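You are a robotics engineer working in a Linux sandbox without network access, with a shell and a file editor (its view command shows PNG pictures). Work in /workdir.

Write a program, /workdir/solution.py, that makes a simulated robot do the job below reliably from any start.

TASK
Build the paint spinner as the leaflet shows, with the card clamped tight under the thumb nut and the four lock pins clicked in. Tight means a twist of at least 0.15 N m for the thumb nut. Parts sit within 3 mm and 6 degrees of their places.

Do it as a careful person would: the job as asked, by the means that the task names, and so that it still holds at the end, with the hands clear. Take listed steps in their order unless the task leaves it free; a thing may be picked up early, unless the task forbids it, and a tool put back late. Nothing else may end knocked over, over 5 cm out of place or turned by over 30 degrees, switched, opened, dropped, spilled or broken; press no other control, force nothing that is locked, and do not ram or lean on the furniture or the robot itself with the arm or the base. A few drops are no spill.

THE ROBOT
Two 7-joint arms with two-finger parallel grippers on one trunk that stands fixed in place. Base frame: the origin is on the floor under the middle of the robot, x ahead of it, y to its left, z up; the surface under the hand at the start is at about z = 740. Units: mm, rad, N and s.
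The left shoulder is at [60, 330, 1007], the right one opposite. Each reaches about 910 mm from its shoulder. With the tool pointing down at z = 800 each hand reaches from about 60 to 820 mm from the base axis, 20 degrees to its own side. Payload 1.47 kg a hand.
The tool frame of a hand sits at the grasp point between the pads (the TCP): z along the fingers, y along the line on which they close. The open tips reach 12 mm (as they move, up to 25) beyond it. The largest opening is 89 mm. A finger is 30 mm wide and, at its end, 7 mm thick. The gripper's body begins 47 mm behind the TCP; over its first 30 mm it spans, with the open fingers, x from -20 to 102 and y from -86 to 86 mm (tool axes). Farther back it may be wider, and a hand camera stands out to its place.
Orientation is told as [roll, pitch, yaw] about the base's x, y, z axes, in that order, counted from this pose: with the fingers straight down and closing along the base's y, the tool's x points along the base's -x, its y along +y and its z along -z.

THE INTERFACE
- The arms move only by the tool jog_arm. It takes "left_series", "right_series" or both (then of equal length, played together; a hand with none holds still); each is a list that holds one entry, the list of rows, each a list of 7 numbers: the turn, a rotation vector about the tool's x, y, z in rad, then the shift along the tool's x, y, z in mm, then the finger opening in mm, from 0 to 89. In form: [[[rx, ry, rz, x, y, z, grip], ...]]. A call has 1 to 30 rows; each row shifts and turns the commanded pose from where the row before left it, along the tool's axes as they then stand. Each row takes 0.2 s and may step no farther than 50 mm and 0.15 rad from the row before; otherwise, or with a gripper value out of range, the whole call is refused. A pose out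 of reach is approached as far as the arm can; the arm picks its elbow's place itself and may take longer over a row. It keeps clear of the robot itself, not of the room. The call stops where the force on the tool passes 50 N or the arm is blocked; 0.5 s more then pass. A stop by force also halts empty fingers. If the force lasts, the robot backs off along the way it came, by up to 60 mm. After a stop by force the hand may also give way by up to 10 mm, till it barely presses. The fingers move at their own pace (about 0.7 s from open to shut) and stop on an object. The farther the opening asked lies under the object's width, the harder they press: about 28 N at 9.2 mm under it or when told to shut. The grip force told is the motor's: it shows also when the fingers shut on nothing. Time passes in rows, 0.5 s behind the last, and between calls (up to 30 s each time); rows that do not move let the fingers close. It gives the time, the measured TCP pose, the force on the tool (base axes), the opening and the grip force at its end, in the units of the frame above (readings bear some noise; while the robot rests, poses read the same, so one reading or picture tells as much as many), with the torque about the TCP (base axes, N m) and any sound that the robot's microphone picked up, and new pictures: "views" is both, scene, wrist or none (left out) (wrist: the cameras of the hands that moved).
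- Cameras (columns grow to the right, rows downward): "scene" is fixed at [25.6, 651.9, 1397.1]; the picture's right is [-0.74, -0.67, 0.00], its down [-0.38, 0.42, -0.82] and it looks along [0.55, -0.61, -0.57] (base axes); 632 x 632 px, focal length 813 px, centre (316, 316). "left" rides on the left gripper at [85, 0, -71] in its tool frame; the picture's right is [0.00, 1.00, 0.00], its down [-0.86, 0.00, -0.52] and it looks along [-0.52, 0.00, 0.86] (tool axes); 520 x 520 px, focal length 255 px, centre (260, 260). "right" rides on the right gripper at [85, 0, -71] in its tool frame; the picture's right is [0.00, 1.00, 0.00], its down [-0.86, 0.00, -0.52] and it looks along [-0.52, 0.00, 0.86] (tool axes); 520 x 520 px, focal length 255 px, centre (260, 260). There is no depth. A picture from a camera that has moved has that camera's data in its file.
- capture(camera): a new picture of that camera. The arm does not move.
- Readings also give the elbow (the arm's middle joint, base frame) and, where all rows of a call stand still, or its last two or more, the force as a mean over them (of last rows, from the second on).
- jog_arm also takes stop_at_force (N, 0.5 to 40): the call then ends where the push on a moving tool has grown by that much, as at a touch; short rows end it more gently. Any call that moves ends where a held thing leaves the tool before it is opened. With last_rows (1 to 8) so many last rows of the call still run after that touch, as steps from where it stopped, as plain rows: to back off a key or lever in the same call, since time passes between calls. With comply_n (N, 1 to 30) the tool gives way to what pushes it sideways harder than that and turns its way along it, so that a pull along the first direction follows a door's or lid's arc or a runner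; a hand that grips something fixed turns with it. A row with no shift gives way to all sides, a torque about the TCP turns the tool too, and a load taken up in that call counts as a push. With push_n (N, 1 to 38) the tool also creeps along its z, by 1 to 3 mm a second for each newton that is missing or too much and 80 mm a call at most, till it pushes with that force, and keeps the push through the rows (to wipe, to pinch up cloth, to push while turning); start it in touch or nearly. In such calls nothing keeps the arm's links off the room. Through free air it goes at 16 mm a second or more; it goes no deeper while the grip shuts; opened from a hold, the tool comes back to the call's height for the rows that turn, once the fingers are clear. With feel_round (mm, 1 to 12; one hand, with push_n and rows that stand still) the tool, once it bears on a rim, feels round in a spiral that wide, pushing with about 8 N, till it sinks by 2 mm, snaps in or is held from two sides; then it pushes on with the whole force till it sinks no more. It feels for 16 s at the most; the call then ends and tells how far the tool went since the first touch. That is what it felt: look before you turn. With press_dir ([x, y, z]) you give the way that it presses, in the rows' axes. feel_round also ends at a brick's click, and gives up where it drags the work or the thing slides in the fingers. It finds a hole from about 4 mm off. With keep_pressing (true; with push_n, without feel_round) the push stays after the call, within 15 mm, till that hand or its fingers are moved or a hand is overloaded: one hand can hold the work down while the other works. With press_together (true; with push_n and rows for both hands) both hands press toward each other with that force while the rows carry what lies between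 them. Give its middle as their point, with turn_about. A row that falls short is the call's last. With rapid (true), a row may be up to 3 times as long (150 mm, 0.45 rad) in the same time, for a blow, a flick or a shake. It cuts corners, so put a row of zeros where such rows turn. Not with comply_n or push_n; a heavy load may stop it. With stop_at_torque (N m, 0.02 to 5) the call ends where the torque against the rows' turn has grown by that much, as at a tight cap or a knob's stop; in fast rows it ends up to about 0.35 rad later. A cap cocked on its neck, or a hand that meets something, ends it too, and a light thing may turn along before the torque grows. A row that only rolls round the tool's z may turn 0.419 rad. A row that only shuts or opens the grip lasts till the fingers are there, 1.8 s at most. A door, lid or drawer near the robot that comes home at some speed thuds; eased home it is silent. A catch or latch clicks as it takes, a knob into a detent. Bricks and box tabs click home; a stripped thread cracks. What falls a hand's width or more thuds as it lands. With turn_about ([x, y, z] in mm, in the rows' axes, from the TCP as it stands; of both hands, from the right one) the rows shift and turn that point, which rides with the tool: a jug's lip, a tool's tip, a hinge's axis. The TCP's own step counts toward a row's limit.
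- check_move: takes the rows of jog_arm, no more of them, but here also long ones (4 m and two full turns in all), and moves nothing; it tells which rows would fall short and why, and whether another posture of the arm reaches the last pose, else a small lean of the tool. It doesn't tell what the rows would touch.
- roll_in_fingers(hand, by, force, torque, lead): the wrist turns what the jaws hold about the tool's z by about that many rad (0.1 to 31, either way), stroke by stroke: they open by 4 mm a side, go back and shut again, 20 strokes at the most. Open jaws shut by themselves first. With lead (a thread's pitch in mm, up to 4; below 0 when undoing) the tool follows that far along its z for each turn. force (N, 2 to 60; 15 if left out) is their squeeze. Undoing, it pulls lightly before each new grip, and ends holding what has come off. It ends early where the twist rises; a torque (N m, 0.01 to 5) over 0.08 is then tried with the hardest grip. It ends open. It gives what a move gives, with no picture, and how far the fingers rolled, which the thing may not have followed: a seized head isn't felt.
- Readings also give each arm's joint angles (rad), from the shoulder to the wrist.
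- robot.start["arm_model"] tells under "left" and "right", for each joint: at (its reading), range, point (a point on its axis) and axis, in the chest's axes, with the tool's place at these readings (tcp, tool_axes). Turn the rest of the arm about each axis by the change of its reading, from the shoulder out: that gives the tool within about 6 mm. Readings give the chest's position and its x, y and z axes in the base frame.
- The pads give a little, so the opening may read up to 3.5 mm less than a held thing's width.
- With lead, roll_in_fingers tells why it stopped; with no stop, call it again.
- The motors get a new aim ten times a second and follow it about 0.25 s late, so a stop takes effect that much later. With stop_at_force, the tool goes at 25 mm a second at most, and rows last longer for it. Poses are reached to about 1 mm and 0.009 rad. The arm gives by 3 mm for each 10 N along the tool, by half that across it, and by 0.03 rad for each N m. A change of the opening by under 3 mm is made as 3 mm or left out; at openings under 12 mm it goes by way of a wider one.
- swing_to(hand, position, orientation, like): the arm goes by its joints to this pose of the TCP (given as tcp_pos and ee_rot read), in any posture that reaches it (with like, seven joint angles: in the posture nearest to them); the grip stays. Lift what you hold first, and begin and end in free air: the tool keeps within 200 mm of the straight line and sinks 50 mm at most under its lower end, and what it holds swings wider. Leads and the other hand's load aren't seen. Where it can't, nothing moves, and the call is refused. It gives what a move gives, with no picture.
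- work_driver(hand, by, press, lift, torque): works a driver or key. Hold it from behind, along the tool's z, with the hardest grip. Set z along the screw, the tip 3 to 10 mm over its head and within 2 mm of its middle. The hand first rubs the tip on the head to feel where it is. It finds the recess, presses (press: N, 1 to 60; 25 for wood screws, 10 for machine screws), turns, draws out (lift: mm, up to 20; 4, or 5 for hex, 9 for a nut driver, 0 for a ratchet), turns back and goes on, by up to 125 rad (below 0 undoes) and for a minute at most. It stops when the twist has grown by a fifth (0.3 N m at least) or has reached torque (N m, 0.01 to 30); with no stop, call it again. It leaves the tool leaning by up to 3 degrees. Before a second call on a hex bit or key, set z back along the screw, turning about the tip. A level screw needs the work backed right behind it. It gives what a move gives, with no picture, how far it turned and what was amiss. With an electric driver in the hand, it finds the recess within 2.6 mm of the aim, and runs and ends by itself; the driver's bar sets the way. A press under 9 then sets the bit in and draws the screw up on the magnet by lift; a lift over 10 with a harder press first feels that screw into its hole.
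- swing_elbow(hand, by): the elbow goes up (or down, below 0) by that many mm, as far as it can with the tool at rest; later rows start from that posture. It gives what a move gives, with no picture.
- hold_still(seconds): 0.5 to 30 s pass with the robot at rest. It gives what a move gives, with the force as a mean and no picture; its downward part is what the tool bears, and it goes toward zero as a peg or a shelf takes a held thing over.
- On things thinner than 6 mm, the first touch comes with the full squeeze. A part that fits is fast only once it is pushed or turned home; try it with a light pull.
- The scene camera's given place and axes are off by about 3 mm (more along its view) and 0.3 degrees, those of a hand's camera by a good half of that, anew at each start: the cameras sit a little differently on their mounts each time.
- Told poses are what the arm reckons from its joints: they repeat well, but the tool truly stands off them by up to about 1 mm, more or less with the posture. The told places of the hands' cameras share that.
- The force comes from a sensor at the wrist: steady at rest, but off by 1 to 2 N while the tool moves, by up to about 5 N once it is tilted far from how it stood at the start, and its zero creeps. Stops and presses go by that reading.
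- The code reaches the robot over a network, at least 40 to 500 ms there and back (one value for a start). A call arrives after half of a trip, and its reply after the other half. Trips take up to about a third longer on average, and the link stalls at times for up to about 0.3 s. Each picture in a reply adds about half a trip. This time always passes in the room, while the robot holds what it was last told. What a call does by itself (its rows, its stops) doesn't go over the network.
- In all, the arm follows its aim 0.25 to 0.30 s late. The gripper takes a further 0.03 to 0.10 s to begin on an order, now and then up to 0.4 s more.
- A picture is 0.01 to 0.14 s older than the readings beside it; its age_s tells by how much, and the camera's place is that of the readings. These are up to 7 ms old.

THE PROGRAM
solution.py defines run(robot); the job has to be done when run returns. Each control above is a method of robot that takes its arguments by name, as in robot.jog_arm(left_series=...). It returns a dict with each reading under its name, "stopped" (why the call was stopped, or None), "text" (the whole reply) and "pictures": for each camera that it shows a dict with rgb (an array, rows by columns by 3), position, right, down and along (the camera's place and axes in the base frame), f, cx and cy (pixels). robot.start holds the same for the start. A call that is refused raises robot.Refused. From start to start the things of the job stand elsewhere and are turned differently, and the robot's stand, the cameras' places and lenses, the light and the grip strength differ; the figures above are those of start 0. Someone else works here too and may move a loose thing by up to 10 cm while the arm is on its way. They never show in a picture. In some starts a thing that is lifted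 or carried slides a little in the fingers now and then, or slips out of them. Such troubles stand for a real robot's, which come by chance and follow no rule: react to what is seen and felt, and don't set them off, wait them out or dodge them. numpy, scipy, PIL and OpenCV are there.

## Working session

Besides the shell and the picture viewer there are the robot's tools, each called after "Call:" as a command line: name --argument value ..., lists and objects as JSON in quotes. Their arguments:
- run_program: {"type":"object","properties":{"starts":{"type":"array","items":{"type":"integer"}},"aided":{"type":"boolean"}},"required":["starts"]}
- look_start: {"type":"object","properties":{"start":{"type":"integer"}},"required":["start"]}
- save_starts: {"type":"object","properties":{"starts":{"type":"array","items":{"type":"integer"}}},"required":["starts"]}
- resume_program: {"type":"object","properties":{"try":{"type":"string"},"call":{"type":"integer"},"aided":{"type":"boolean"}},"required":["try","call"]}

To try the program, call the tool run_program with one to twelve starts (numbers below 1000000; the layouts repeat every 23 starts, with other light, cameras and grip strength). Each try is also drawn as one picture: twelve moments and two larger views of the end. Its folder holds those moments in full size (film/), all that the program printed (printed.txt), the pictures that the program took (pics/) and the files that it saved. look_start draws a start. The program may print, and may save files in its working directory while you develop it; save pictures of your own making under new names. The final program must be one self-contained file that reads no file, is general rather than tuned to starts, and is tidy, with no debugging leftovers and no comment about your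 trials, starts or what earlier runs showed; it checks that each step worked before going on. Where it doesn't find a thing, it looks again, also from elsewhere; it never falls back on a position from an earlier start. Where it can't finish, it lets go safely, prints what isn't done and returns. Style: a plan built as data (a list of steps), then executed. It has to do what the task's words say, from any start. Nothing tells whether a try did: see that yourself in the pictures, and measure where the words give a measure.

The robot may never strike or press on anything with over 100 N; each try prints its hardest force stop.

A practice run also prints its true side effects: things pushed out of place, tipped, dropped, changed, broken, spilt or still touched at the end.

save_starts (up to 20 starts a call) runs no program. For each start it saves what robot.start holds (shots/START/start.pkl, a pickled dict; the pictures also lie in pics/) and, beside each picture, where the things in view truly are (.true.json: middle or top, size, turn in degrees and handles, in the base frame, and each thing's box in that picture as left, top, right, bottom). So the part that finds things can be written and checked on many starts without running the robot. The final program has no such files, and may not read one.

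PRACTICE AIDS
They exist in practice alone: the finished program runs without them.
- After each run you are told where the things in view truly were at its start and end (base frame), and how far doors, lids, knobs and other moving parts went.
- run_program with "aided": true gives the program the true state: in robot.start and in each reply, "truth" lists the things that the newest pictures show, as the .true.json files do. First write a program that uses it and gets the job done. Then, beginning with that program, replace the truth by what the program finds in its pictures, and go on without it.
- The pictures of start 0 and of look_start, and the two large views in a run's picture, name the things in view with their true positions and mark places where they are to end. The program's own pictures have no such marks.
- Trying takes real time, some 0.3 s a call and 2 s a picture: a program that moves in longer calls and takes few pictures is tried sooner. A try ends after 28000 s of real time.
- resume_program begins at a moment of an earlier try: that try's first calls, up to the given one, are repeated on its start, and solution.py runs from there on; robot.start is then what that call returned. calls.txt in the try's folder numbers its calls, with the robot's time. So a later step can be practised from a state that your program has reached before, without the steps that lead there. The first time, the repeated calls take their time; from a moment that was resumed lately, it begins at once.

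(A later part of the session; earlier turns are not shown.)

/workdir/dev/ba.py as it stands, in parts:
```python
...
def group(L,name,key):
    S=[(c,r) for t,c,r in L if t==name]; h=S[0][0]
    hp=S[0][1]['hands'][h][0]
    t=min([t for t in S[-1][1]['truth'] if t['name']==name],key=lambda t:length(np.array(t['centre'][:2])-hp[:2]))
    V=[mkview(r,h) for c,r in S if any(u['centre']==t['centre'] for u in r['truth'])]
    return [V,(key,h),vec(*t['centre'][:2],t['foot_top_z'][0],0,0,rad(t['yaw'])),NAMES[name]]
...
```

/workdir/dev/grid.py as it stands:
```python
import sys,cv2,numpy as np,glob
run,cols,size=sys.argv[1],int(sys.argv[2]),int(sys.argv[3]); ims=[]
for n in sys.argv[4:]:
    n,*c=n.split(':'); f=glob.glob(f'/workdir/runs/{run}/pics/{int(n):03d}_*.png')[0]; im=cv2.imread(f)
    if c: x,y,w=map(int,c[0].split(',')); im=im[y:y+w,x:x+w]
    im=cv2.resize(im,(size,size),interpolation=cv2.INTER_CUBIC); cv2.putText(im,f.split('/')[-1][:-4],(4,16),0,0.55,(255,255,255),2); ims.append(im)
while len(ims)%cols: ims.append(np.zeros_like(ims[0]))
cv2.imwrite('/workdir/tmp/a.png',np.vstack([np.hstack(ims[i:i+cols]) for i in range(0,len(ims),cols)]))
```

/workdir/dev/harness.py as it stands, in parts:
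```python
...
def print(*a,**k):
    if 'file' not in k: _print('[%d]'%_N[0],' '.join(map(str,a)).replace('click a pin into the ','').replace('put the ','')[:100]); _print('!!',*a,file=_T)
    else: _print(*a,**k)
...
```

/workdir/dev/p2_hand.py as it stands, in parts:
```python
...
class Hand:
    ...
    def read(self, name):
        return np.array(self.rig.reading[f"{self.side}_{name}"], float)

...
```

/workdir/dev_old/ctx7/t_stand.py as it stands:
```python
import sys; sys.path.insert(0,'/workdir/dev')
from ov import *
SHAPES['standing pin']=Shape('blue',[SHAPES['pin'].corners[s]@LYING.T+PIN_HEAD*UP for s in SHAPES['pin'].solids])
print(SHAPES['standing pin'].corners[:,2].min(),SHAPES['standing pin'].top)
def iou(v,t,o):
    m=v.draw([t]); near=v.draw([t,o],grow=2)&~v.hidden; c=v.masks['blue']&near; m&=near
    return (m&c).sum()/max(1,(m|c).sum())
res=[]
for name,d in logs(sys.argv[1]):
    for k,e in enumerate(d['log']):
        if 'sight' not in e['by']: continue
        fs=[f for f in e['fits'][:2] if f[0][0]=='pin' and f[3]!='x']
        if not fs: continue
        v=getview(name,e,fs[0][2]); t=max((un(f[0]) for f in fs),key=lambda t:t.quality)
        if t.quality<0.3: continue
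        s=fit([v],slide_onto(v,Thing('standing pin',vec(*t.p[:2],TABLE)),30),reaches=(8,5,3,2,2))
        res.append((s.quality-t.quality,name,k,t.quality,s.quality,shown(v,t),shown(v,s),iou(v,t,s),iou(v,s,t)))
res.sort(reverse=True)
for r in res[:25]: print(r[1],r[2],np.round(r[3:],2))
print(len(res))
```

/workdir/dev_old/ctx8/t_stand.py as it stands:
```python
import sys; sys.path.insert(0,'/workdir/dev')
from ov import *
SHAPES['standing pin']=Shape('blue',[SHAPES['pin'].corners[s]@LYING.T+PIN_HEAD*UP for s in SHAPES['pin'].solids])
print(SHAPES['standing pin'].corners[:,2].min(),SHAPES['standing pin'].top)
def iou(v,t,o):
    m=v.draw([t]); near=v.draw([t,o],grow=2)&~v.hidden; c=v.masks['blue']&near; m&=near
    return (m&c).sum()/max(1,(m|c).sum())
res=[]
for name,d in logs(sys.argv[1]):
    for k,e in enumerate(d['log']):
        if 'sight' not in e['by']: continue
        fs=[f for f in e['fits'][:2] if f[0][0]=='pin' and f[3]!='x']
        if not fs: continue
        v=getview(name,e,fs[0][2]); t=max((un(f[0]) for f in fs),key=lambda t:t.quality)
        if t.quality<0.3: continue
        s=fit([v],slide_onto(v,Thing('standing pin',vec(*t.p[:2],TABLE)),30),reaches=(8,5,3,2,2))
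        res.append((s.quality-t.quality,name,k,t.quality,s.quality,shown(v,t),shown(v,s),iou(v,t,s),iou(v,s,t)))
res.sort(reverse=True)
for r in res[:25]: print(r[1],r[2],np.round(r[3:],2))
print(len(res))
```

View /workdir/tmp/b.png

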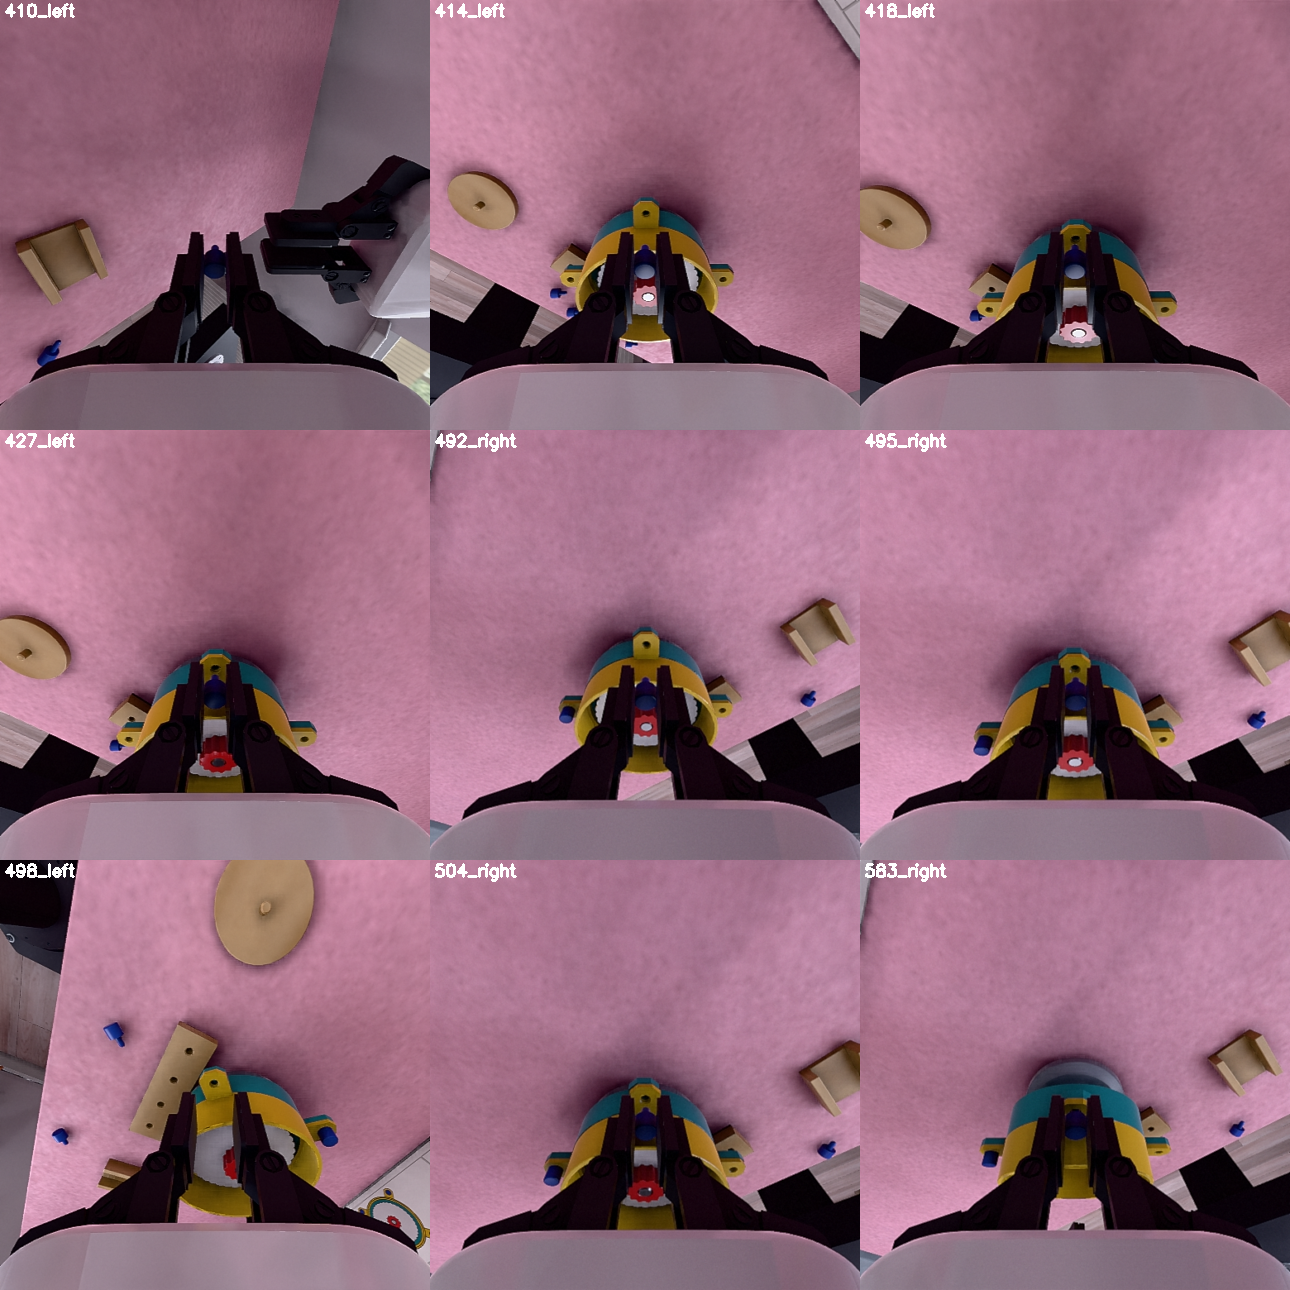

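View /workdir/tmp/a.png

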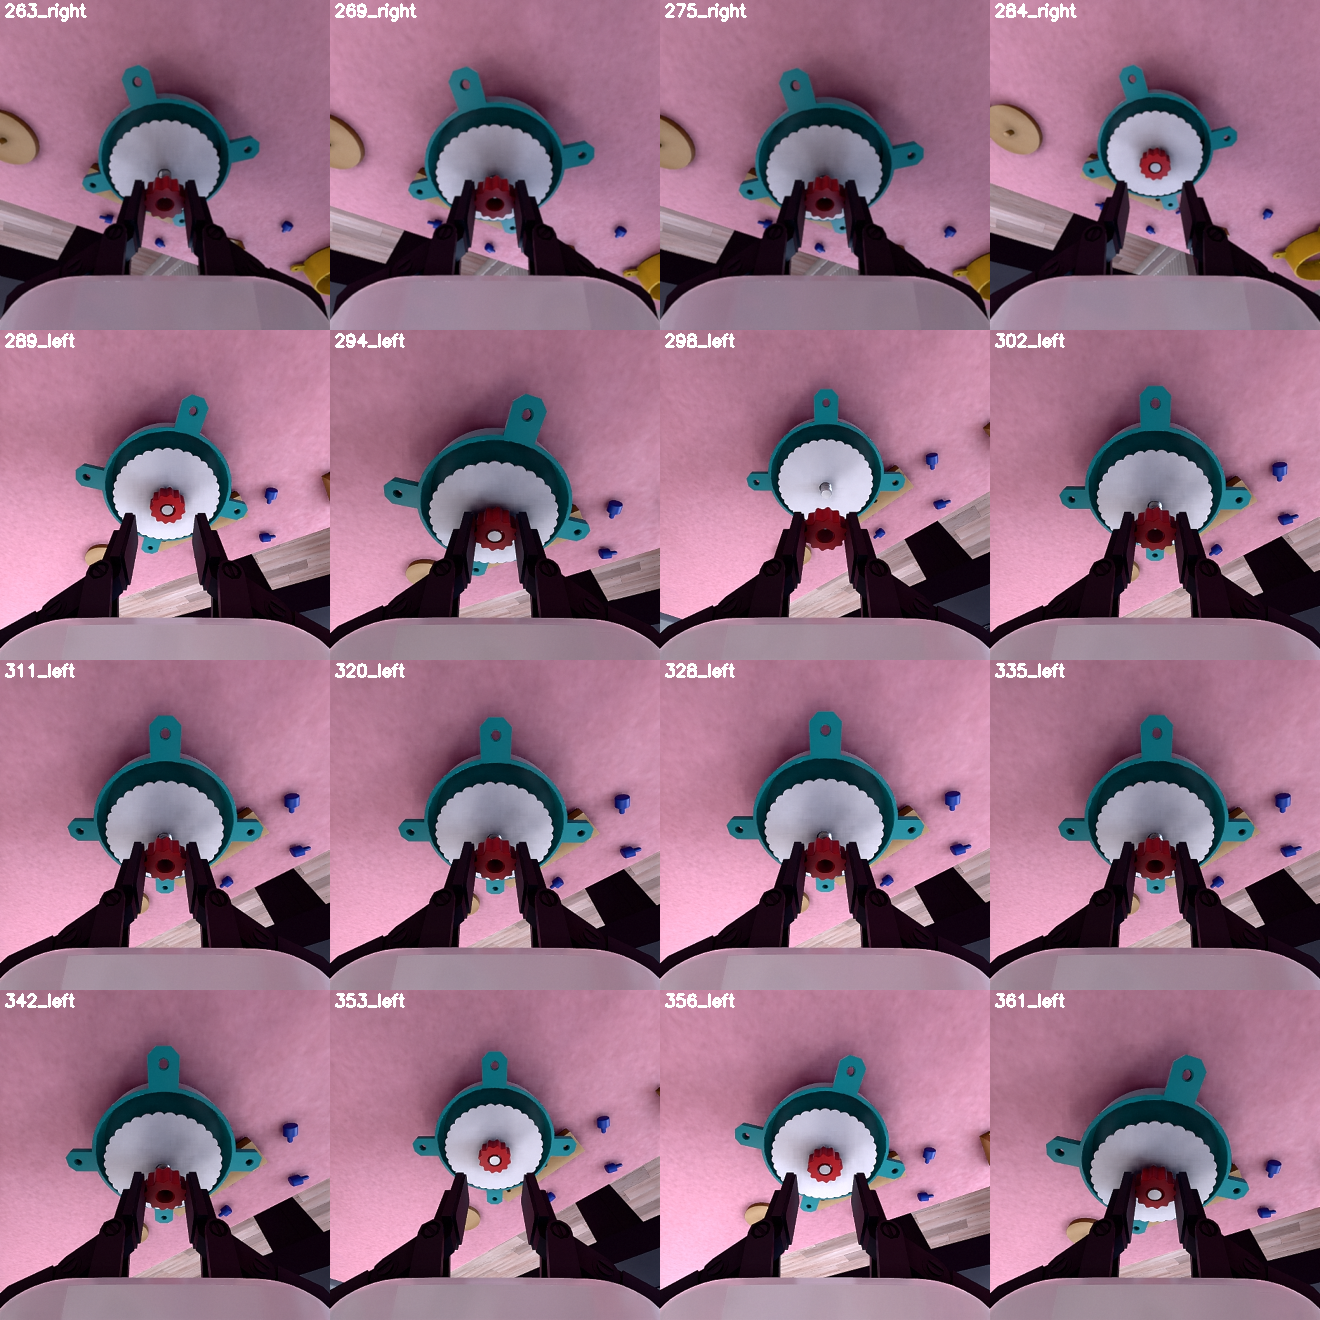

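```bash
cd /workdir; cat dev/t_stand.py; for r in 053_start86 053_start87 053_start88 053_start94 056_start94; do echo == $r; timeout 20 python3 dev/t_stand.py $r | cut -c1-260 | head -24; done
```

```text
import re,sys,numpy as np
for run in sys.argv[1:]:
    L=open(f'/workdir/runs/{run}/trace.txt').read().split('\n'); print('#',run)
    on=False; prev=[]
    for i,l in enumerate(L):
        if l.startswith('== STEP 1') and 'pin' in l: print(l); side='l' if 'left' in l else 'r'; on=True
        if not on: continue
        if l.startswith('!!'): print(l[:100])
        m=re.match(r' +(\d+) \d+s (\w) (\S+) p\[([^\]]*)\] w(\S+) F\[([^\]]*)\]',l)
        if m and m.group(2)==side:
            if 'stand_pin>ease_off' in m.group(3): print('     probe',prev.group(1),prev.group(4),'F',prev.group(6))
            prev=m
        if 'fit mismatch' in l:
            for j in (i-5,i-1,i): print('  ',L[j].strip()[4:120])
== 053_start86
# 053_start86
== STEP 10 click a pin into the far left lug (call 381)
   check_load pin p[ 560.51 -149.54  816.4 ] moved [ 0.01 -0.01 -0.26] turned 0.0 tilt 90.0 q0.92 err [-0.5 -0.5  1.1] 
   follow_spinner collar p[ 505.12 -209.47  787.  ] moved [ 0.04 -0.89  0.  ] turned 0.1 tilt 0.0 q0.68 err [ 0.1 -0.5 
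   mismatch tub p[ 505.09 -210.08  762.  ] moved [-0.02 -0.62  0.  ] turned 0.3 tilt 0.0 q0.49 err [ 0.1 -0.1  0. ] til
     probe 438  566.1 -144.9  828.3 F  0.5  1.9 22.3
== STEP 11 click a pin into the far right lug (call 461)
   check_load pin p[ 564.55 -264.29  817.09] moved [-0.01 -0.01  0.49] turned 0.0 tilt 90.0 q0.92 err [ 0.6 -0.3  1.7] 
   follow_spinner collar p[ 504.93 -209.08  787.  ] moved [ 0.23 -0.1   0.  ] turned 0.0 tilt 0.0 q0.71 err [-0.1 -0.1 
   mismatch tub p[ 504.8  -208.59  762.  ] moved [-0.13  0.49  0.  ] turned 0.2 tilt 0.0 q0.36 err [-0.2  0.4  0. ] til
     probe 514  569.2 -269.4  828.8 F  2.4 -1.6 21.1
== STEP 12 click a pin into the near left lug (call 537)
   check_load pin p[ 444.56 -154.1   816.53] moved [-0.02 -0.01 -0.34] turned 0.0 tilt 90.2 q0.92 err [-0.4 -0.1  1.2] 
   follow_spinner collar p[ 504.   -209.54  787.  ] moved [ 0.21 -0.2   0.  ] turned 0.0 tilt 0.0 q0.72 err [-1.  -0.5 
   mismatch tub p[ 503.59 -209.92  762.  ] moved [-0.4  -0.38  0.  ] turned 0.3 tilt 0.0 q0.67 err [-1.4 -0.9  0. ] til
     probe 616  440.9 -147.6  828.  F  0.3 -1.  22.9
== STEP 13 click a pin into the near right lug (call 638)
!! click a pin into the near right lug: the fingers met something at the pin
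   check_load pin p[ 449.26 -268.57  816.55] moved [ 0.   -0.    0.13] turned 0.0 tilt 89.9 q0.96 err [-0.7 -0.6  1.2] 
   follow_spinner collar p[ 504.1  -208.58  787.  ] moved [-0.06  0.34  0.  ] turned 0.3 tilt 0.0 q0.73 err [-0.9  0.4 
   mismatch tub p[ 503.7  -208.32  762.  ] moved [-0.4   0.25  0.  ] turned 0.1 tilt 0.0 q0.57 err [-1.3  0.7  0. ] til
     probe 696  446.4 -274.9  825.  F  2.4 -1.5 13. 
!! The paint spinner is built.
== 053_start87
# 053_start87
== STEP 10 click a pin into the far left lug (call 403)
   check_load pin p[702.95  60.01 816.56] moved [-0.02  0.02 -0.06] turned 0.0 tilt 90.1 q0.96 err [-0.1  0.   1.2] til
   follow_spinner collar p[646.53   1.85 787.  ] moved [ 0.37 -0.38  0.  ] turned 0.3 tilt 0.0 q0.75 err [ 0.5 -0.2  0.
   mismatch tub p[646.57   0.84 762.  ] moved [ 0.04 -1.01  0.  ] turned 1.0 tilt 0.0 q0.44 err [ 0.6 -0.2  0. ] tilt0 
     probe 462 708.6  65.5 827.8 F  0.7  0.9 20.9
== STEP 11 click a pin into the far right lug (call 485)
   check_load pin p[704.8  -55.23 816.39] moved [-0.03 -0.03  0.21] turned 0.0 tilt 89.8 q0.96 err [ 0.8 -0.2  1. ] til
   follow_spinner collar p[646.14   0.49 787.  ] moved [ 0.3  -0.14  0.  ] turned 0.2 tilt 0.0 q0.77 err [ 0.1 -0.5  0.
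   mismatch tub p[646.35   0.51 762.  ] moved [0.2  0.03 0.  ] turned 0.1 tilt 0.0 q0.45 err [ 0.3 -0.5  0. ] tilt0 dya
     probe 542 709.8 -61.1 823.9 F  4.   0.5 12.8
== STEP 12 click a pin into the near left lug (call 561)
   check_load pin p[585.48  57.62 816.52] moved [ 0.02  0.01 -0.06] turned 0.0 tilt 90.3 q0.96 err [-0.5 -0.4  0.2] til
   follow_spinner collar p[644.6    1.37 787.  ] moved [ 0.58 -0.15  0.  ] turned 0.3 tilt 0.0 q0.68 err [-1.4  0.4  0.
   mismatch tub p[643.65   0.83 762.  ] moved [-0.95 -0.54  0.  ] turned 0.6 tilt 0.0 q0.56 err [-2.3 -0.2  0. ] tilt0 
     probe 622 582.   64.8 827.1 F  1.   0.3 19.5
== STEP 13 click a pin into the near right lug (call 641)
   check_load pin p[589.17 -57.34 817.16] moved [-0.02  0.01  0.35] turned 0.0 tilt 89.9 q1.00 err [ 0.2 -0.3  0.8] til
   follow_spinner collar p[645.41   1.37 787.  ] moved [0.04 0.03 0.  ] turned 0.3 tilt 0.0 q0.77 err [-0.6  0.4  0.4] 
   mismatch tub p[644.83   1.41 762.  ] moved [-0.58  0.04  0.  ] turned 0.1 tilt 0.0 q0.62 err [-0.2  0.4  0. ] tilt0 
     probe 698 585.9 -63.7 823.8 F  3.1  1.3 14.6
!! The paint spinner is built.
== 053_start88
# 053_start88
== STEP 10 click a pin into the far left lug (call 378)
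   check_load pin p[609.34 -21.15 816.76] moved [ 0.02 -0.02  0.05] turned 0.0 tilt 90.0 q0.96 err [0.3 0.8 0.4] tilt1 
   follow_spinner collar p[552.69 -78.36 787.  ] moved [0.13 0.18 0.  ] turned 0.1 tilt 0.0 q0.81 err [0.7 0.6 0.4] til
   mismatch tub p[551.43 -79.37 762.  ] moved [-1.26 -1.02  0.  ] turned 0.0 tilt 0.0 q0.38 err [ 0.4 -0.4  0. ] tilt0 
     probe 436 614.8 -16.3 832.5 F -0.9  0.8 17.6
     probe 445 614.3 -17.  832.8 F  1.2  1.  15.7
     probe 453 615.5 -18.2 832.6 F  0.   1.5 17.5
     probe 464 615.1 -16.1 832.7 F -1.7 -0.7 16.6
     probe 475 613.1 -15.3 829.1 F  1.3  0.9 19.6
== STEP 11 click a pin into the far right lug (call 499)
   check_load pin p[ 611.09 -135.34  816.73] moved [0.01 0.01 0.16] turned 0.0 tilt 90.2 q0.92 err [ 0.1 -0.3  1.4] til
   follow_spinner collar p[552.23 -79.74 787.  ] moved [0.06 0.03 0.  ] turned 0.0 tilt 0.0 q0.80 err [ 0.2 -0.7  0.4] 
   mismatch tub p[551.6  -80.26 762.  ] moved [-0.63 -0.52  0.  ] turned 0.1 tilt 0.0 q0.43 err [-0.4 -0.3  0. ] tilt0 
     probe 552  615.7 -140.9  825.  F  3.3 -1.  12.5
== STEP 12 click a pin into the near left lug (call 569)
   check_load pin p[493.28 -23.75 817.15] moved [0.02 0.01 0.69] turned 0.0 tilt 89.7 q0.96 err [-0.7  0.3  1.8] tilt1 
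   follow_spinner collar p[551.64 -79.54 787.  ] moved [-0.4   0.02  0.  ] turned 0.2 tilt 0.0 q0.75 err [-0.4 -0.5  0.
   mismatch tub p[551.7  -79.84 762.  ] moved [ 0.06 -0.3   0.  ] turned 0.1 tilt 0.0 q0.80 err [0.7 0.2 0. ] tilt0 dya
     probe 631 489.6 -17.8 828.  F -0.9 -0.6 21.1
== STEP 13 click a pin into the near right lug (call 652)
   check_load pin p[ 496.65 -138.21  816.5 ] moved [ 0.02 -0.01  0.23] turned 0.0 tilt 90.1 q0.96 err [-0.3 -0.2  1.1] 
   follow_spinner collar p[552.42 -79.4  787.  ] moved [-0.53 -0.03  0.  ] turned 0.4 tilt 0.0 q0.66 err [ 0.4 -0.4  0.
   mismatch tub p[551.14 -79.41 762.  ] moved [-1.28 -0.    0.  ] turned 0.1 tilt 0.0 q0.54 err [-0.9 -0.4  0. ] tilt0 
== 053_start94
# 053_start94
== STEP 10 click a pin into the far left lug (call 346)
   check_load pin p[653.42  60.43 817.21] moved [-0.01  0.01  0.52] turned 0.0 tilt 89.9 q0.88 err [ 1.4  0.4 -0.1] til
   follow_spinner collar p[597.15   2.53 787.  ] moved [0.72 0.13 0.  ] turned 0.1 tilt 0.0 q0.84 err [2.2 0.5 0.4] til
   mismatch tub p[596.67   0.95 762.  ] moved [-0.48 -1.58  0.  ] turned 0.0 tilt 0.0 q0.40 err [1.7 1.  0. ] tilt0 dya
     probe 403 659.7  65.4 831.3 F  0.2 -1.2 17.3
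     probe 413 659.3  64.3 831.5 F -0.2  0.1 16.1
     probe 422 660.8  63.5 831.2 F  0.8  1.9 16.5
     probe 434 660.2  65.6 831.2 F -1.3 -1.  17. 
     probe 445 658.5  66.4 831.4 F  2.4  2.9 17.4
     probe 455 658.8  64.1 831.4 F  2.4  4.5 16.1
!! click a pin into the far left lug: the pin does not go in
   check_load pin p[653.43  60.12 817.88] moved [ 0.01 -0.01  0.99] turned 0.0 tilt 90.0 q0.92 err [1.4 1.1 0.5] tilt3 
   follow_spinner collar p[596.51   1.82 787.  ] moved [-0.08 -0.21  0.  ] turned 0.0 tilt 0.0 q0.82 err [1.5 0.8 0.4] 
   mismatch tub p[596.     0.41 762.  ] moved [-0.5  -1.41  0.  ] turned 0.1 tilt 0.0 q0.41 err [2.  0.4 0. ] tilt0 dya
     probe 484 658.7  64.6 831.2 F -2.   1.1 16.2
     probe 495 658.6  64.  831.1 F  0.6  1.5 17.6
     probe 506 660.3  62.9 831.  F  0.2  2.  18.8
     probe 517 659.3  65.3 831.  F -2.1 -0.7 16. 
     probe 528 657.9  65.6 831.3 F  2.2  2.9 16.4
     probe 537 658.   64.  831.4 F  1.9  4.7 17. 
!! click a pin into the far left lug: the pin does not go in
   check_load pin p[652.26  58.17 817.51] moved [-0.02  0.02  1.23] turned 0.0 tilt 89.8 q0.88 err [1.3 0.2 1.2] tilt1 
   follow_spinner collar p[595.83   1.12 787.  ] moved [-0.    0.08  0.  ] turned 0.1 tilt 0.0 q0.82 err [1.8 1.1 0.4] 
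== 056_start94
# 056_start94
== STEP 13 click a pin into the near right lug (call 891)
!! click a pin into the near right lug: the pin is not where it was
!! click a pin into the near right lug: the pin is not where it was
   check_load pin p[545.32 -26.83 816.51] moved [-0.04  0.02 -0.19] turned 0.0 tilt 90.4 q0.88 err [-0.7  0.2  1.2] til
   follow_spinner collar p[597.21  35.81 787.  ] moved [-1.75  0.01  0.  ] turned 0.0 tilt 0.0 q0.82 err [-0.8  0.8  0.
   mismatch tub p[596.45  35.6  762.  ] moved [-0.75 -0.21  0.  ] turned 1.1 tilt 0.0 q0.44 err [-1.5  1.6  0. ] tilt0 
     probe 983 542.8 -34.4 829.  F -1.  -0.5 16.7
     probe 990 543.  -34.5 828.9 F  0.5  1.3 17.2
     probe 999 541.7 -33.5 828.8 F  1.2  0.9 18. 
     probe 1007 542.3 -35.8 828.8 F -0.2  2.5 16.9
     probe 1016 543.7 -35.8 828.4 F -2.3 -0.5 15.6
     probe 1027 543.  -32.5 828.1 F -0.6  1.4 17.2
!! click a pin into the near right lug: the pin does not go in
   check_load pin p[535.65 -41.52 819.26] moved [-0.01  0.    0.38] turned 0.0 tilt 89.8 q0.82 err [-0.3  0.5  0.9] til
   follow_spinner collar p[587.43  21.34 787.  ] moved [-1.07  0.05  0.  ] turned 0.1 tilt 0.0 q0.87 err [-0.6  0.3  0.
   mismatch tub p[585.42  22.26 762.  ] moved [-2.01  0.92  0.  ] turned 0.4 tilt 0.0 q0.48 err [-1.6  1.3  0. ] tilt0 
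     probe 1060 531.4 -47.  828.4 F -1.   0.5 17.1
     probe 1067 530.2 -46.7 828.1 F  1.5  0.1 17.8
     probe 1074 528.5 -45.7 828.2 F  1.2  0.5 16.9
     probe 1083 529.6 -47.7 828.3 F  1.2  2.8 16.4
     probe 1092 531.  -47.9 828.1 F -2.9 -0.2 16.1
     probe 1102 530.  -45.6 827.9 F -1.4 -0.8 17.1
!! click a pin into the near right lug: the pin does not go in
```

```bash
cd /workdir; cat dev/p3_shapes.py | sed -n 1,125p; sed -n '/^def fit/,/^def /p' dev/p4_vision.py; cat runs/057_start106/pics/353_left.json
```

```text
# ---------------------------------------------------------------- shapes

def circle(radius, count=36, x=0.0):
    angles = 2 * math.pi * np.arange(count) / count
    radius = radius * 3 / (2 + math.cos(math.pi / count) ** 2)
    return np.c_[x + radius * np.cos(angles), radius * np.sin(angles)]


def oblong(x0, x1, y0, y1):
    return np.array([[x1, y1], [x0, y1], [x0, y0], [x1, y0]], float)


def prism(outline, z0, z1):
    """The corners of a convex solid."""
    return np.vstack([np.c_[outline, np.full(len(outline), z)] for z in (z0, z1)])


def box(x0, x1, y0, y1, z0, z1):
    return prism(oblong(x0, x1, y0, y1), z0, z1)


def ring(outer, inner, z0, z1):
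    """A plate with a hole, as convex solids."""
    return [prism(np.array([outer[i - 1], outer[i], inner[i], inner[i - 1]]), z0, z1)
            for i in range(len(outer))]


def square(half, count):
    points = circle(1.0, count)
    return half * points / np.abs(points).max(axis=1, keepdims=True)


def lugs(z0, z1):
    half = np.array([[90.9, 0], [90.9, 4.9], [85.4, 11], [81, 11], [64, 11], [64, 4.9]], float)
    outer = np.vstack([half, [[64, 0]], half[:0:-1] * (1, -1)])
    lug = ring(outer, circle(3.25, 12, HOLE_RADIUS), z0, z1)
    return [solid @ spin(rad(angle)).T for angle in (45, 135, 225, 315) for solid in lug]


def on_edge(solids, radius, thickness):
    """The solids of a disc, stood on its rim with its axis along x."""
    return [(solid - thickness / 2 * UP) @ turn(vec(0, QUARTER, 0)).T + radius * UP for solid in solids]


def fingertips(opening):
    """The ends of both fingers in the tool frame, as the hand's camera sees them."""
    end, gap = tip_reach(opening) - 1.1, opening / 2 + 0.2

    def plate(half, top, corner, y0, y1):
        edge = [(half, end - 26), (half, top - corner), (half - 0.3 * corner, top - 0.3 * corner),
                (half - corner, top)]
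        return np.array([(s * x, y, z) for x, z in edge for s in (1, -1) for y in (y0, y1)])

    finger = [plate(15.2, end, 2.5, gap + 1.8, gap + 7.1), plate(14.7, end - 0.9, 2.9, gap, gap + 1.8),
              box(-8, 8.6, gap + 3, gap + 13, end - 26, end - 9.7)]
    return [solid * (1, s, 1) for solid in finger for s in (1, -1)]


def gripper_boxes(opening):
    """The gripper with its camera and wrist in the tool frame, as x, y and z ranges."""
    end, gap = tip_reach(opening), opening / 2
    finger = [(-15, 15, gap, gap + 7, end - 42, end),
              (-8, 8, gap, gap + 13, end - 42, end - 7),
              (-18, 18, gap, gap + 22, end - 54, end - 36),
              (-18, 18, 8, gap + 36, -50, end - 52),
              (-20, 20, 8, 52 + 0.4 * opening, -80, end - 60)]
    boxes = finger + [(x0, x1, -y1, -y0, z0, z1) for x0, x1, y0, y1, z0, z1 in finger]
    return np.array(boxes + [(-30, 30, -50, 50, -85, -47), (-38, 38, -54, 54, -150, -70),
                             (-58, 0, -17, 17, -125, -82), (30, 80, -10, 10, -140, -85),
                             (72, 112, -17, 17, -102, -64), (-48, 48, -48, 48, -330, -140)], float)


@functools.lru_cache(maxsize=None)
def gripper_points(opening):
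    """Points all over the gripper's surface, in the tool frame."""
    faces = []
    for ranges in gripper_boxes(opening):
        ticks = [np.linspace(a, b, math.ceil((b - a) / 6) + 1) for a, b in ranges.reshape(3, 2)]
        grid = np.stack(np.meshgrid(*ticks), axis=-1)
        outside = np.ones(grid.shape[:3], bool)
        outside[1:-1, 1:-1, 1:-1] = False
        faces.append(grid[outside])
    return np.vstack(faces)


class Shape:
    """Convex solids of one colour; period is the turn after which they look the same.

    bulk are the solids that take up room, where these are not just those that show in the colour;
    rough is how far the true outline strays from the solids'.
    """

    def __init__(self, colour, solids, period=None, bulk=(), rough=0.0):
        self.colour, self.period, self.rough = colour, period, rough
        self.corners = np.vstack(solids)
        cuts = np.cumsum([0] + [len(solid) for solid in solids])
        self.solids = [slice(a, b) for a, b in zip(cuts, cuts[1:])]
        self.top = self.corners[:, 2].max()
        self.middle = (self.corners[:, 2].min() + self.top) / 2
        self.radius = np.hypot(*self.corners[:, :2].T).max()
        self.whole = Shape(colour, bulk) if bulk else self


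COLLAR_RADIUS, HOLE_RADIUS = 66.2, 80.9
PIN_HEAD, PIN_SHANK = 11.3, 10.0
PIN = [prism(circle(6.55, 16), -PIN_HEAD, 0),
       np.vstack([prism(circle(2.45, 12), 0, 8.6), prism(circle(1.8, 12), 8.6, PIN_SHANK)])]
SPINDLE = prism(circle(4, 12), 34, 56)
BEARING = [prism(circle(12, 24), 0, 10)]
BEARING_TOP = ring(circle(11.7, 24), circle(4.3, 24), 9.5, 10)
BEARING_UPPER_RIM = ring(circle(12, 24), circle(11.5, 24), 0, 10)[10:16]
NUT = [prism(circle(15.4, 24), 0.5, 14.5)]
SHAPES = {
    "leaflet": Shape("pale", [np.vstack([box(-96, -94, -210, 210, 0, 1),
                                         box(38, 40, -210, 210, 264, 265)])], 2 * math.pi,
                     [box(-97 + 9.6 * i, 97, -210, 210, 0, 19 * (i + 1)) for i in range(14)]),
    "tub": Shape("teal", ring(circle(66.05, 48), circle(63, 48), 0, 30) + lugs(24, 30) +
                 ring(circle(65, 24), square(19, 24), 0, 4.5), QUARTER),
    "collar": Shape("yellow", ring(circle(COLLAR_RADIUS, 48), circle(62.8, 48), 5.5, 38.7) +
                    lugs(5.5, 9.3) + ring(circle(63, 48), circle(59.6, 48), 0, 7), QUARTER),
    "card": Shape("white", ring(circle(51.5), circle(6.3), 0, 1.2)),
    "base": Shape("pale", [np.vstack([prism(circle(59.6), 13, 13.2), prism(circle(50.3), 14, 22)]),
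                           prism(circle(18, 12), 22, 34)],
def fit(views, guess, freedom=ON_LEVEL, reaches=(6, 4, 2, 2), frame=np.eye(3)):
    """Moves a thing till its silhouette lies on its colour's edges in the views.

    freedom tells how far it may be off: along the frame's axes in mm and about them in rad.
    """
    thing, moved = guess.at(guess.p), np.zeros(6)
    ways = np.kron(np.eye(2), frame) * freedom
    if not guess.shape.period:
        ways[3:] -= np.outer(guess.rot[:, 2], guess.rot[:, 2] @ ways[3:])
    slack = guess.shape.rough * views[0].f / length(guess.p - views[0].eye)
    for reach in reaches:
        rows, misses, expected = [], [], 0
        for view in views:
            points, normals = view.outline(thing)
            if not len(points):
                continue
            expected += len(points)
            miss = view.edges(points, normals, thing.shape.colour, reach + round(slack))
            slope = np.stack([((view.pixels(points + 0.1 * axis) - view.pixels(points)) *
                               normals).sum(axis=1) / 0.1 for axis in np.eye(3)], axis=1)
            rows.append(np.c_[slope, np.cross(points - thing.p, slope)][~np.isnan(miss)])
            misses.append(miss[~np.isnan(miss)])
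        if sum(map(len, misses)) < 6:
            return guess.at(guess.p)
        near = np.maximum(1.0, 0.7 * np.linalg.norm(np.vstack(rows)[:, :3], axis=1)) + slack / 2
        rows, misses = np.vstack(rows) @ ways, np.concatenate(misses)
        step = np.zeros(6)
        for width in np.geomspace(reach / 2, reach / 6, 4) + slack:
            weight = 1 / (1 + ((misses - rows @ step) / width) ** 2)
            step = np.linalg.solve(rows.T @ (rows * weight[:, None]) + 2 * np.eye(6),
                                   rows.T @ (misses * weight) - 2 * moved)
        moved += step
        thing = thing.at(thing.p + ways[:3] @ step, turn(ways[3:] @ step) @ thing.rot)
        thing.quality = float((np.abs(misses - rows @ step) < near).sum()) / max(expected, 16)
    return thing


def slide_onto(view, guess, reach):
{"position": [701.9, -59.2, 952.6], "right": [-0.7028, -0.7114, 0.0037], "down": [-0.606, 0.6015, 0.5207], "along": [-0.3726, 0.3636, -0.8538], "f": 254.8, "cx": 260.0, "cy": 260.0, "age_s": 0.045}
```

```bash
cd /workdir; python3 dev/grid.py 057_start106 4 330 237 241 247 250 237:180,230,160 241:180,230,160 254:180,200,160 259:180,230,160 284:170,180,160 353:170,180,160 603 613; cp tmp/a.png tmp/b.png; python3 dev/grid.py 057_start105 3 430 495:200,240,130 504:200,240,130 583:200,240,130; sed -n 125,150p dev/p3_shapes.py
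```

```text
                           prism(circle(18, 12), 22, 34)],
                  bulk=[np.vstack([prism(circle(60), 0, 13.2), prism(circle(50.3), 14, 22)]),
                        box(-18, 18, -18, 18, 22, 34), SPINDLE]),
    "platter": Shape("black", [prism(circle(49.6), 14.6, 16.6)],
                     bulk=[prism(circle(10, 12), 0, 15), prism(circle(49.6), 14.6, 16.6),
                           prism(circle(6, 12), 16, 34)]),
    "pin holder": Shape("wood", [box(-72.3, 72.3, -19.5, 19.5, 0, 16)], math.pi),
    "platter rest": Shape("wood", [prism(circle(34.6), 0, 8.2), prism(circle(3, 8), 8, 18)]),
    "card rest": Shape("wood", [prism(circle(39), 0, 18)]),
    "nut": Shape("red", NUT, rough=0.8),
    "nut on edge": Shape("red", on_edge(NUT, 15.7, 15), math.pi, rough=0.8),
    "pin": Shape("blue", [solid @ turn(vec(0, QUARTER, 0)).T for solid in PIN], 2 * math.pi),
    "standing pin": Shape("blue", [solid + PIN_HEAD * UP for solid in PIN]),
    "bearing": Shape("pale", BEARING_TOP, bulk=BEARING),
    "bearing on edge": Shape("grey", on_edge(BEARING_UPPER_RIM, 12, 10), math.pi, on_edge(BEARING, 12, 10)),
    "bearing from close by": Shape("grey", BEARING_TOP),
    "boss": Shape("grey", [np.vstack([box(-18, 18, -18, 18, 32, 32), box(-16, 16, -16, 16, 34, 34)])],
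                  QUARTER),
}


class Thing:
    """A shape at a pose; p is the middle of its foot, or of a pin's shoulder."""

    def __init__(self, kind, p, rot=None, shape=None):
        self.kind, self.shape = kind, shape or SHAPES[kind]
```

View /workdir/tmp/b.png

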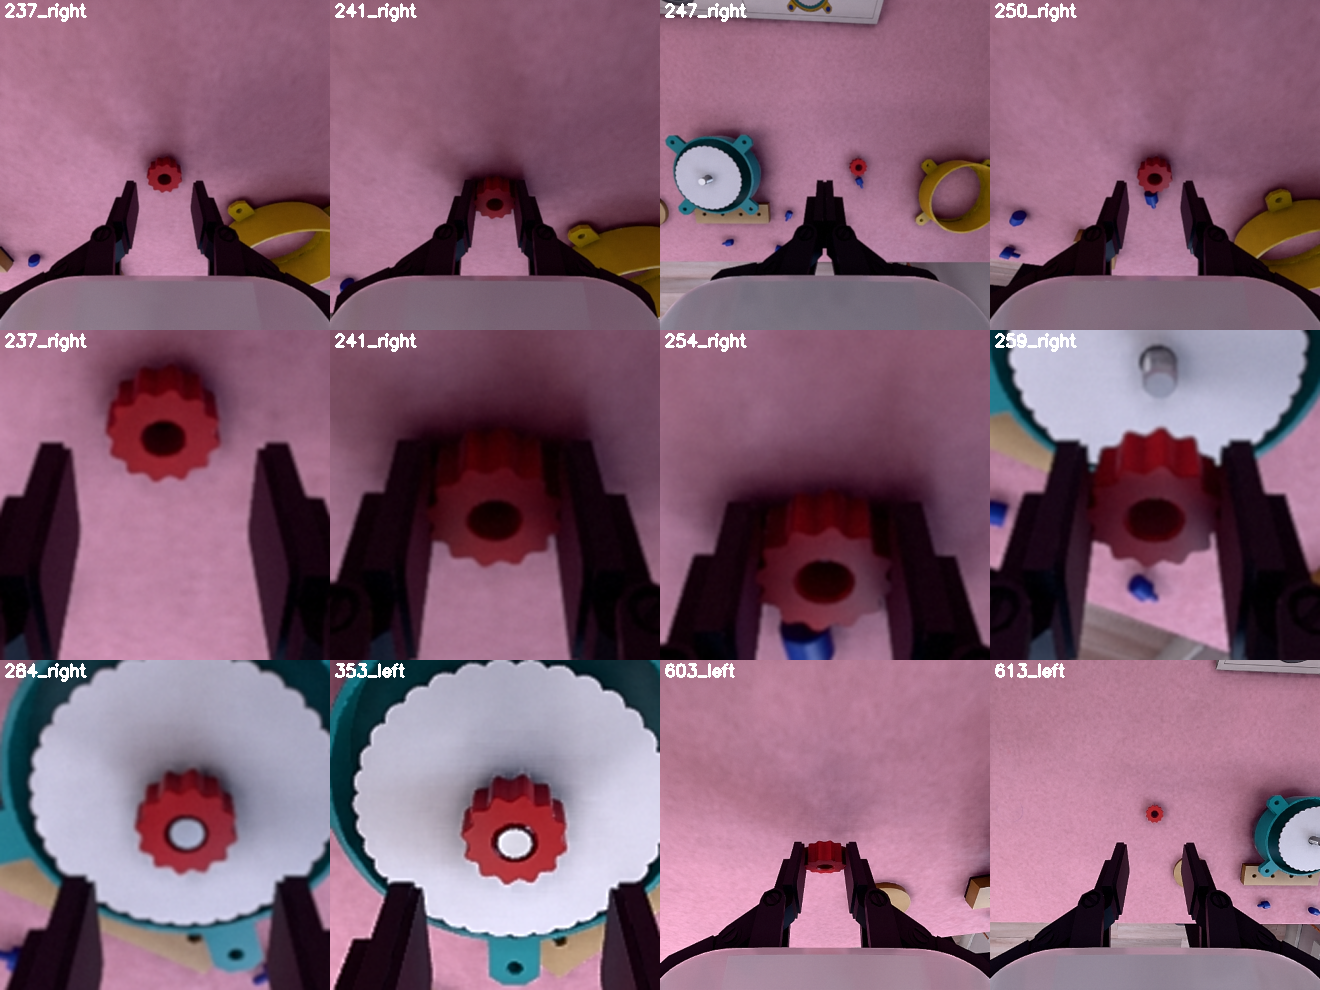

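View /workdir/tmp/a.png

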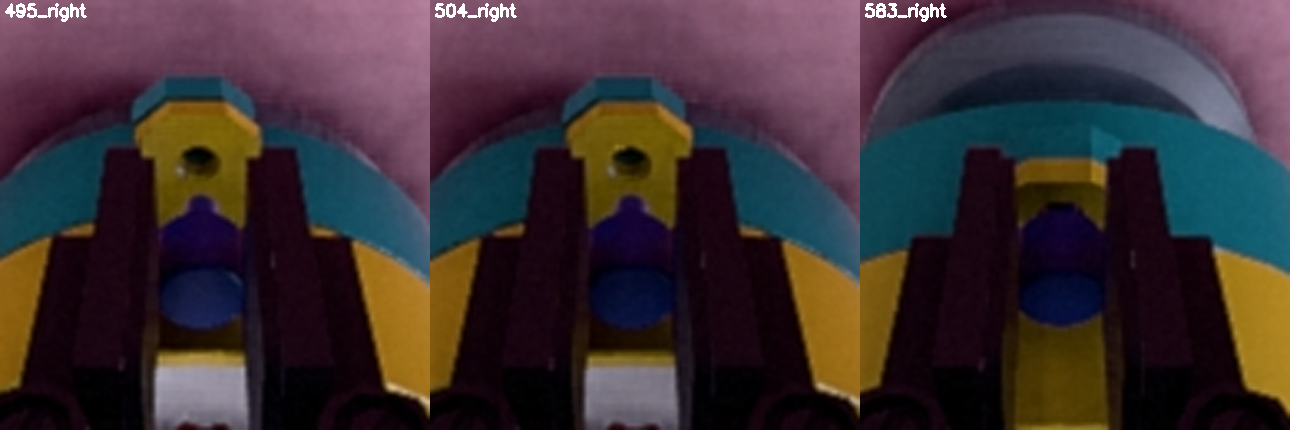

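```bash
cd /workdir; cat > dev/t_depth.py <<'EOF'
import re,sys,glob,numpy as np
F=[];S=[]
for f in sorted(glob.glob('/workdir/runs/04[3-9]*/trace.txt')+glob.glob('/workdir/runs/05*/trace.txt')):
    L=open(f).read().split('\n'); side=None; off=None; hz=None; probes=[]; first=None; best=None
    def flush(ok):
        global probes
        if probes:
            if ok: S.append(probes[-1]); rest=probes[:-1]
            else: rest=probes
            if rest: F.append((f.split('/')[-2],ok,[(round(a,1),round(b,1)) for a,b in rest],round(probes[-1][1],1)))
        probes=[]
    for l in L:
        if l.startswith('== STEP 1') and 'pin' in l: side='l' if 'left' in l else 'r'
        if not side: continue
        m=re.match(r' +(\d+) \d+s (\w) (\S+) p\[([^\]]*)\] w(\S+) F\[([^\]]*)\]',l)
        if m and m.group(2)==side:
            z=float(m.group(4).split()[2]); fz=float(m.group(6).split()[2])
            if 'stand_pin>bear_down' in m.group(3) and first is None and fz>3: first=z
            if 'stand_pin>ease_off' in m.group(3) and off is not None:
                probes.append((806.5-((first or z)-off),806.5-(z-off))); first=None
            if 'stand_pin>let_go>set_grip' in m.group(3): flush(True)
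            hz=z
        if l.startswith('  look'): best=None
        m=re.match(r' +fit check_load pin p\[([^\]]*)\].* q(\S+) ',l)
        if m and float(m.group(2))>0.5 and best is None and hz: best=1; off=hz-float(m.group(1).split()[2])
        if l.startswith('!!'): flush(False)
S=np.array(S); print(len(S),'first contact depth',np.percentile(S[:,0],[0,2,10,50,90,98,100]).round(1),'end',np.percentile(S[:,1],[0,2,10,50,90,100]).round(1))
for x in F: print(x)
EOF
timeout 50 python3 dev/t_depth.py | cut -c1-200; cat dev/x_drop.py | head -40; cat dev/mk.py
```

```text
89 first contact depth [-0.8 -0.4  0.   1.3  2.9  4.   5. ] end [ 2.6  3.4  4.8  7.9 10.1 11.1]
('052_start75', True, [(0.9, 1.7), (0.8, 1.7), (1.0, 2.1), (1.4, 4.0)], 10.5)
('053_start88', True, [(0.2, 1.1), (0.4, 1.0), (0.4, 1.2), (0.4, 1.2)], 4.8)
('053_start89', False, [(0.9, 1.0), (0.7, 1.1), (0.8, 1.4), (1.0, 1.5), (0.8, 1.6), (0.9, 1.2)], 1.2)
('053_start90', False, [(0.5, 1.2), (1.1, 1.3), (1.3, 1.4), (1.3, 1.2), (0.9, 1.2), (1.0, 1.4)], 1.4)
('053_start90', True, [(1.1, 1.4), (1.2, 1.5), (1.3, 2.7)], 9.7)
('053_start90', False, [(-1.4, -0.7), (-1.4, -1.1), (-1.1, -0.9), (-1.0, -1.2), (-1.1, -1.8), (-2.3, -3.3)], -3.3)
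('053_start90', True, [(-0.6, -0.5), (-0.6, -0.6), (-0.5, -2.1), (2.9, 1.9)], 3.1)
('053_start91', True, [(0.1, 0.3), (0.3, -0.1), (0.1, 0.8)], 2.6)
('053_start94', False, [(1.5, 2.0), (1.6, 1.6), (1.8, 2.3), (1.9, 2.0), (1.9, 2.0), (1.8, 2.2)], 2.2)
('053_start94', False, [(1.0, 1.3), (1.1, 1.5), (1.0, 1.8), (1.5, 1.5), (1.0, 1.5), (0.9, 1.4)], 1.4)
('053_start94', False, [(1.3, 2.1), (1.4, 1.7), (1.2, 1.8), (1.6, 1.7), (0.4, 1.5), (1.2, 1.7)], 1.7)
('053_start94', True, [(3.9, 3.3)], 6.4)
('054_start94', False, [(0.1, 0.2), (0.4, 0.4), (2.2, 2.5), (2.5, 2.7), (2.3, 2.6), (2.5, 3.2)], 3.2)
('054_start94', True, [(5.5, 4.8)], 7.0)
('056_start94', False, [(3.4, 4.7), (4.8, 5.0), (4.8, 5.1), (5.0, 5.1), (5.1, 5.4), (5.1, 5.8)], 5.8)
('056_start94', False, [(4.2, 5.3), (5.4, 5.2), (5.4, 5.5), (5.2, 5.3), (5.4, 5.5), (5.5, 5.6)], 5.6)

import random
_R=[None]; _TODO={'base':1,'tub':1,'bearing':1,'platter':1,'nut':1,'collar':1,'pin':0}
_follow=Hand.follow
def _follow2(h,poses):
    if _R[0] is None: _R[0]=random.Random(int(1000*_B[0].rig.reading['left_joint angles'][0]*7+SEED+h.mount[0]*1000))
    by=[f.name for f in traceback.extract_stack()]
    k=h.load.kind if h.load else None
    if k in _TODO and _TODO[k]>0 and len(poses)>5 and by[-3] in WHO and (k!='pin' or by[-3]==_WHO[0]):
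        _TODO[k]-=1
        n=_R[0].randint(5,min(len(poses),19))
        rows=h.rows_for(poses[:n])
        for r in rows[-2:]: r[6]=h.opening+12
        h.jog(rows); h.take_over(); h.shift(25*UP); h.set_grip(0)
        raise Trouble('INDUCED %s row %d/%d at %s'%(k,n,len(poses),np.round(h.p)))
    return _follow(h,poses)
Hand.follow=_follow2
WHO=('seat','set_down','pass_pin','fake'); _WHO=[None]
_need=[None]
def fake(b,lug):
    hand=b.hands[SIDES.index(lug.split()[1])]
    if _need[0]!=lug:
        _need[0]=lug; _TODO['pin']=1; _WHO[0]='pass_pin' if lug in('far left','near right') else 'fake'
    if not hand.load:
        b.pass_pin(b.fetch_pin(hand.other))
    hole,rot=b.hole(lug); axes=rot@hand.load.rot
    p,rot=hand.pose_for(Thing("pin",hole,turn_between(axes[:,0],-UP)@axes))
    b.travel(hand,p+55*UP,rot)
    b.lay_down(hand)
    if b.bench.lacking('pin'):
        b.recover()
    if b.bench.lacking('pin'):
        for h in b.hands:
            b.park(h.other); b.bench.review(b.overlook(h,OUTLOOKS))
        b.recover()
    print('pins lacking',b.bench.lacking('pin'))
PLAN[8]=Step('skip',lambda b:None,())
for i,lug in enumerate(LUGS): PLAN[10+i]=Step('fake '+lug,fake,(lug,))
SEED=0
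#!/usr/bin/env python3
"""mk.py [--final] [--last N] [--resume RUN STEP] [--exp file]"""
import sys,pickle,base64,zlib,glob,ast
a=sys.argv[1:]; D='/workdir/dev/'
src=''.join(open(f).read() for f in sorted(glob.glob(D+'p[0-9]_*.py')))
if '--final' not in a:
    first,last,state=0,99,''
    if '--last' in a: last=int(a[a.index('--last')+1])
    if '--resume' in a:
        i=a.index('--resume'); first=int(a[i+2]); S=pickle.load(open(f'/workdir/runs/{a[i+1]}/log.pkl','rb'))['states'][first]
        state=base64.b64encode(zlib.compress(pickle.dumps(S))).decode(); print('resume',a[i+1],'call',S['call'])
    src+=f'\nFIRST,LAST,STATE={first},{last},{state!r}\n'+open(D+'harness.py').read()
    if '--exp' in a: src+=open(D+a[a.index('--exp')+1]).read()
ast.parse(src); open('/workdir/solution.py','w').write(src); print(len(src.split('\n')),'lines')
```

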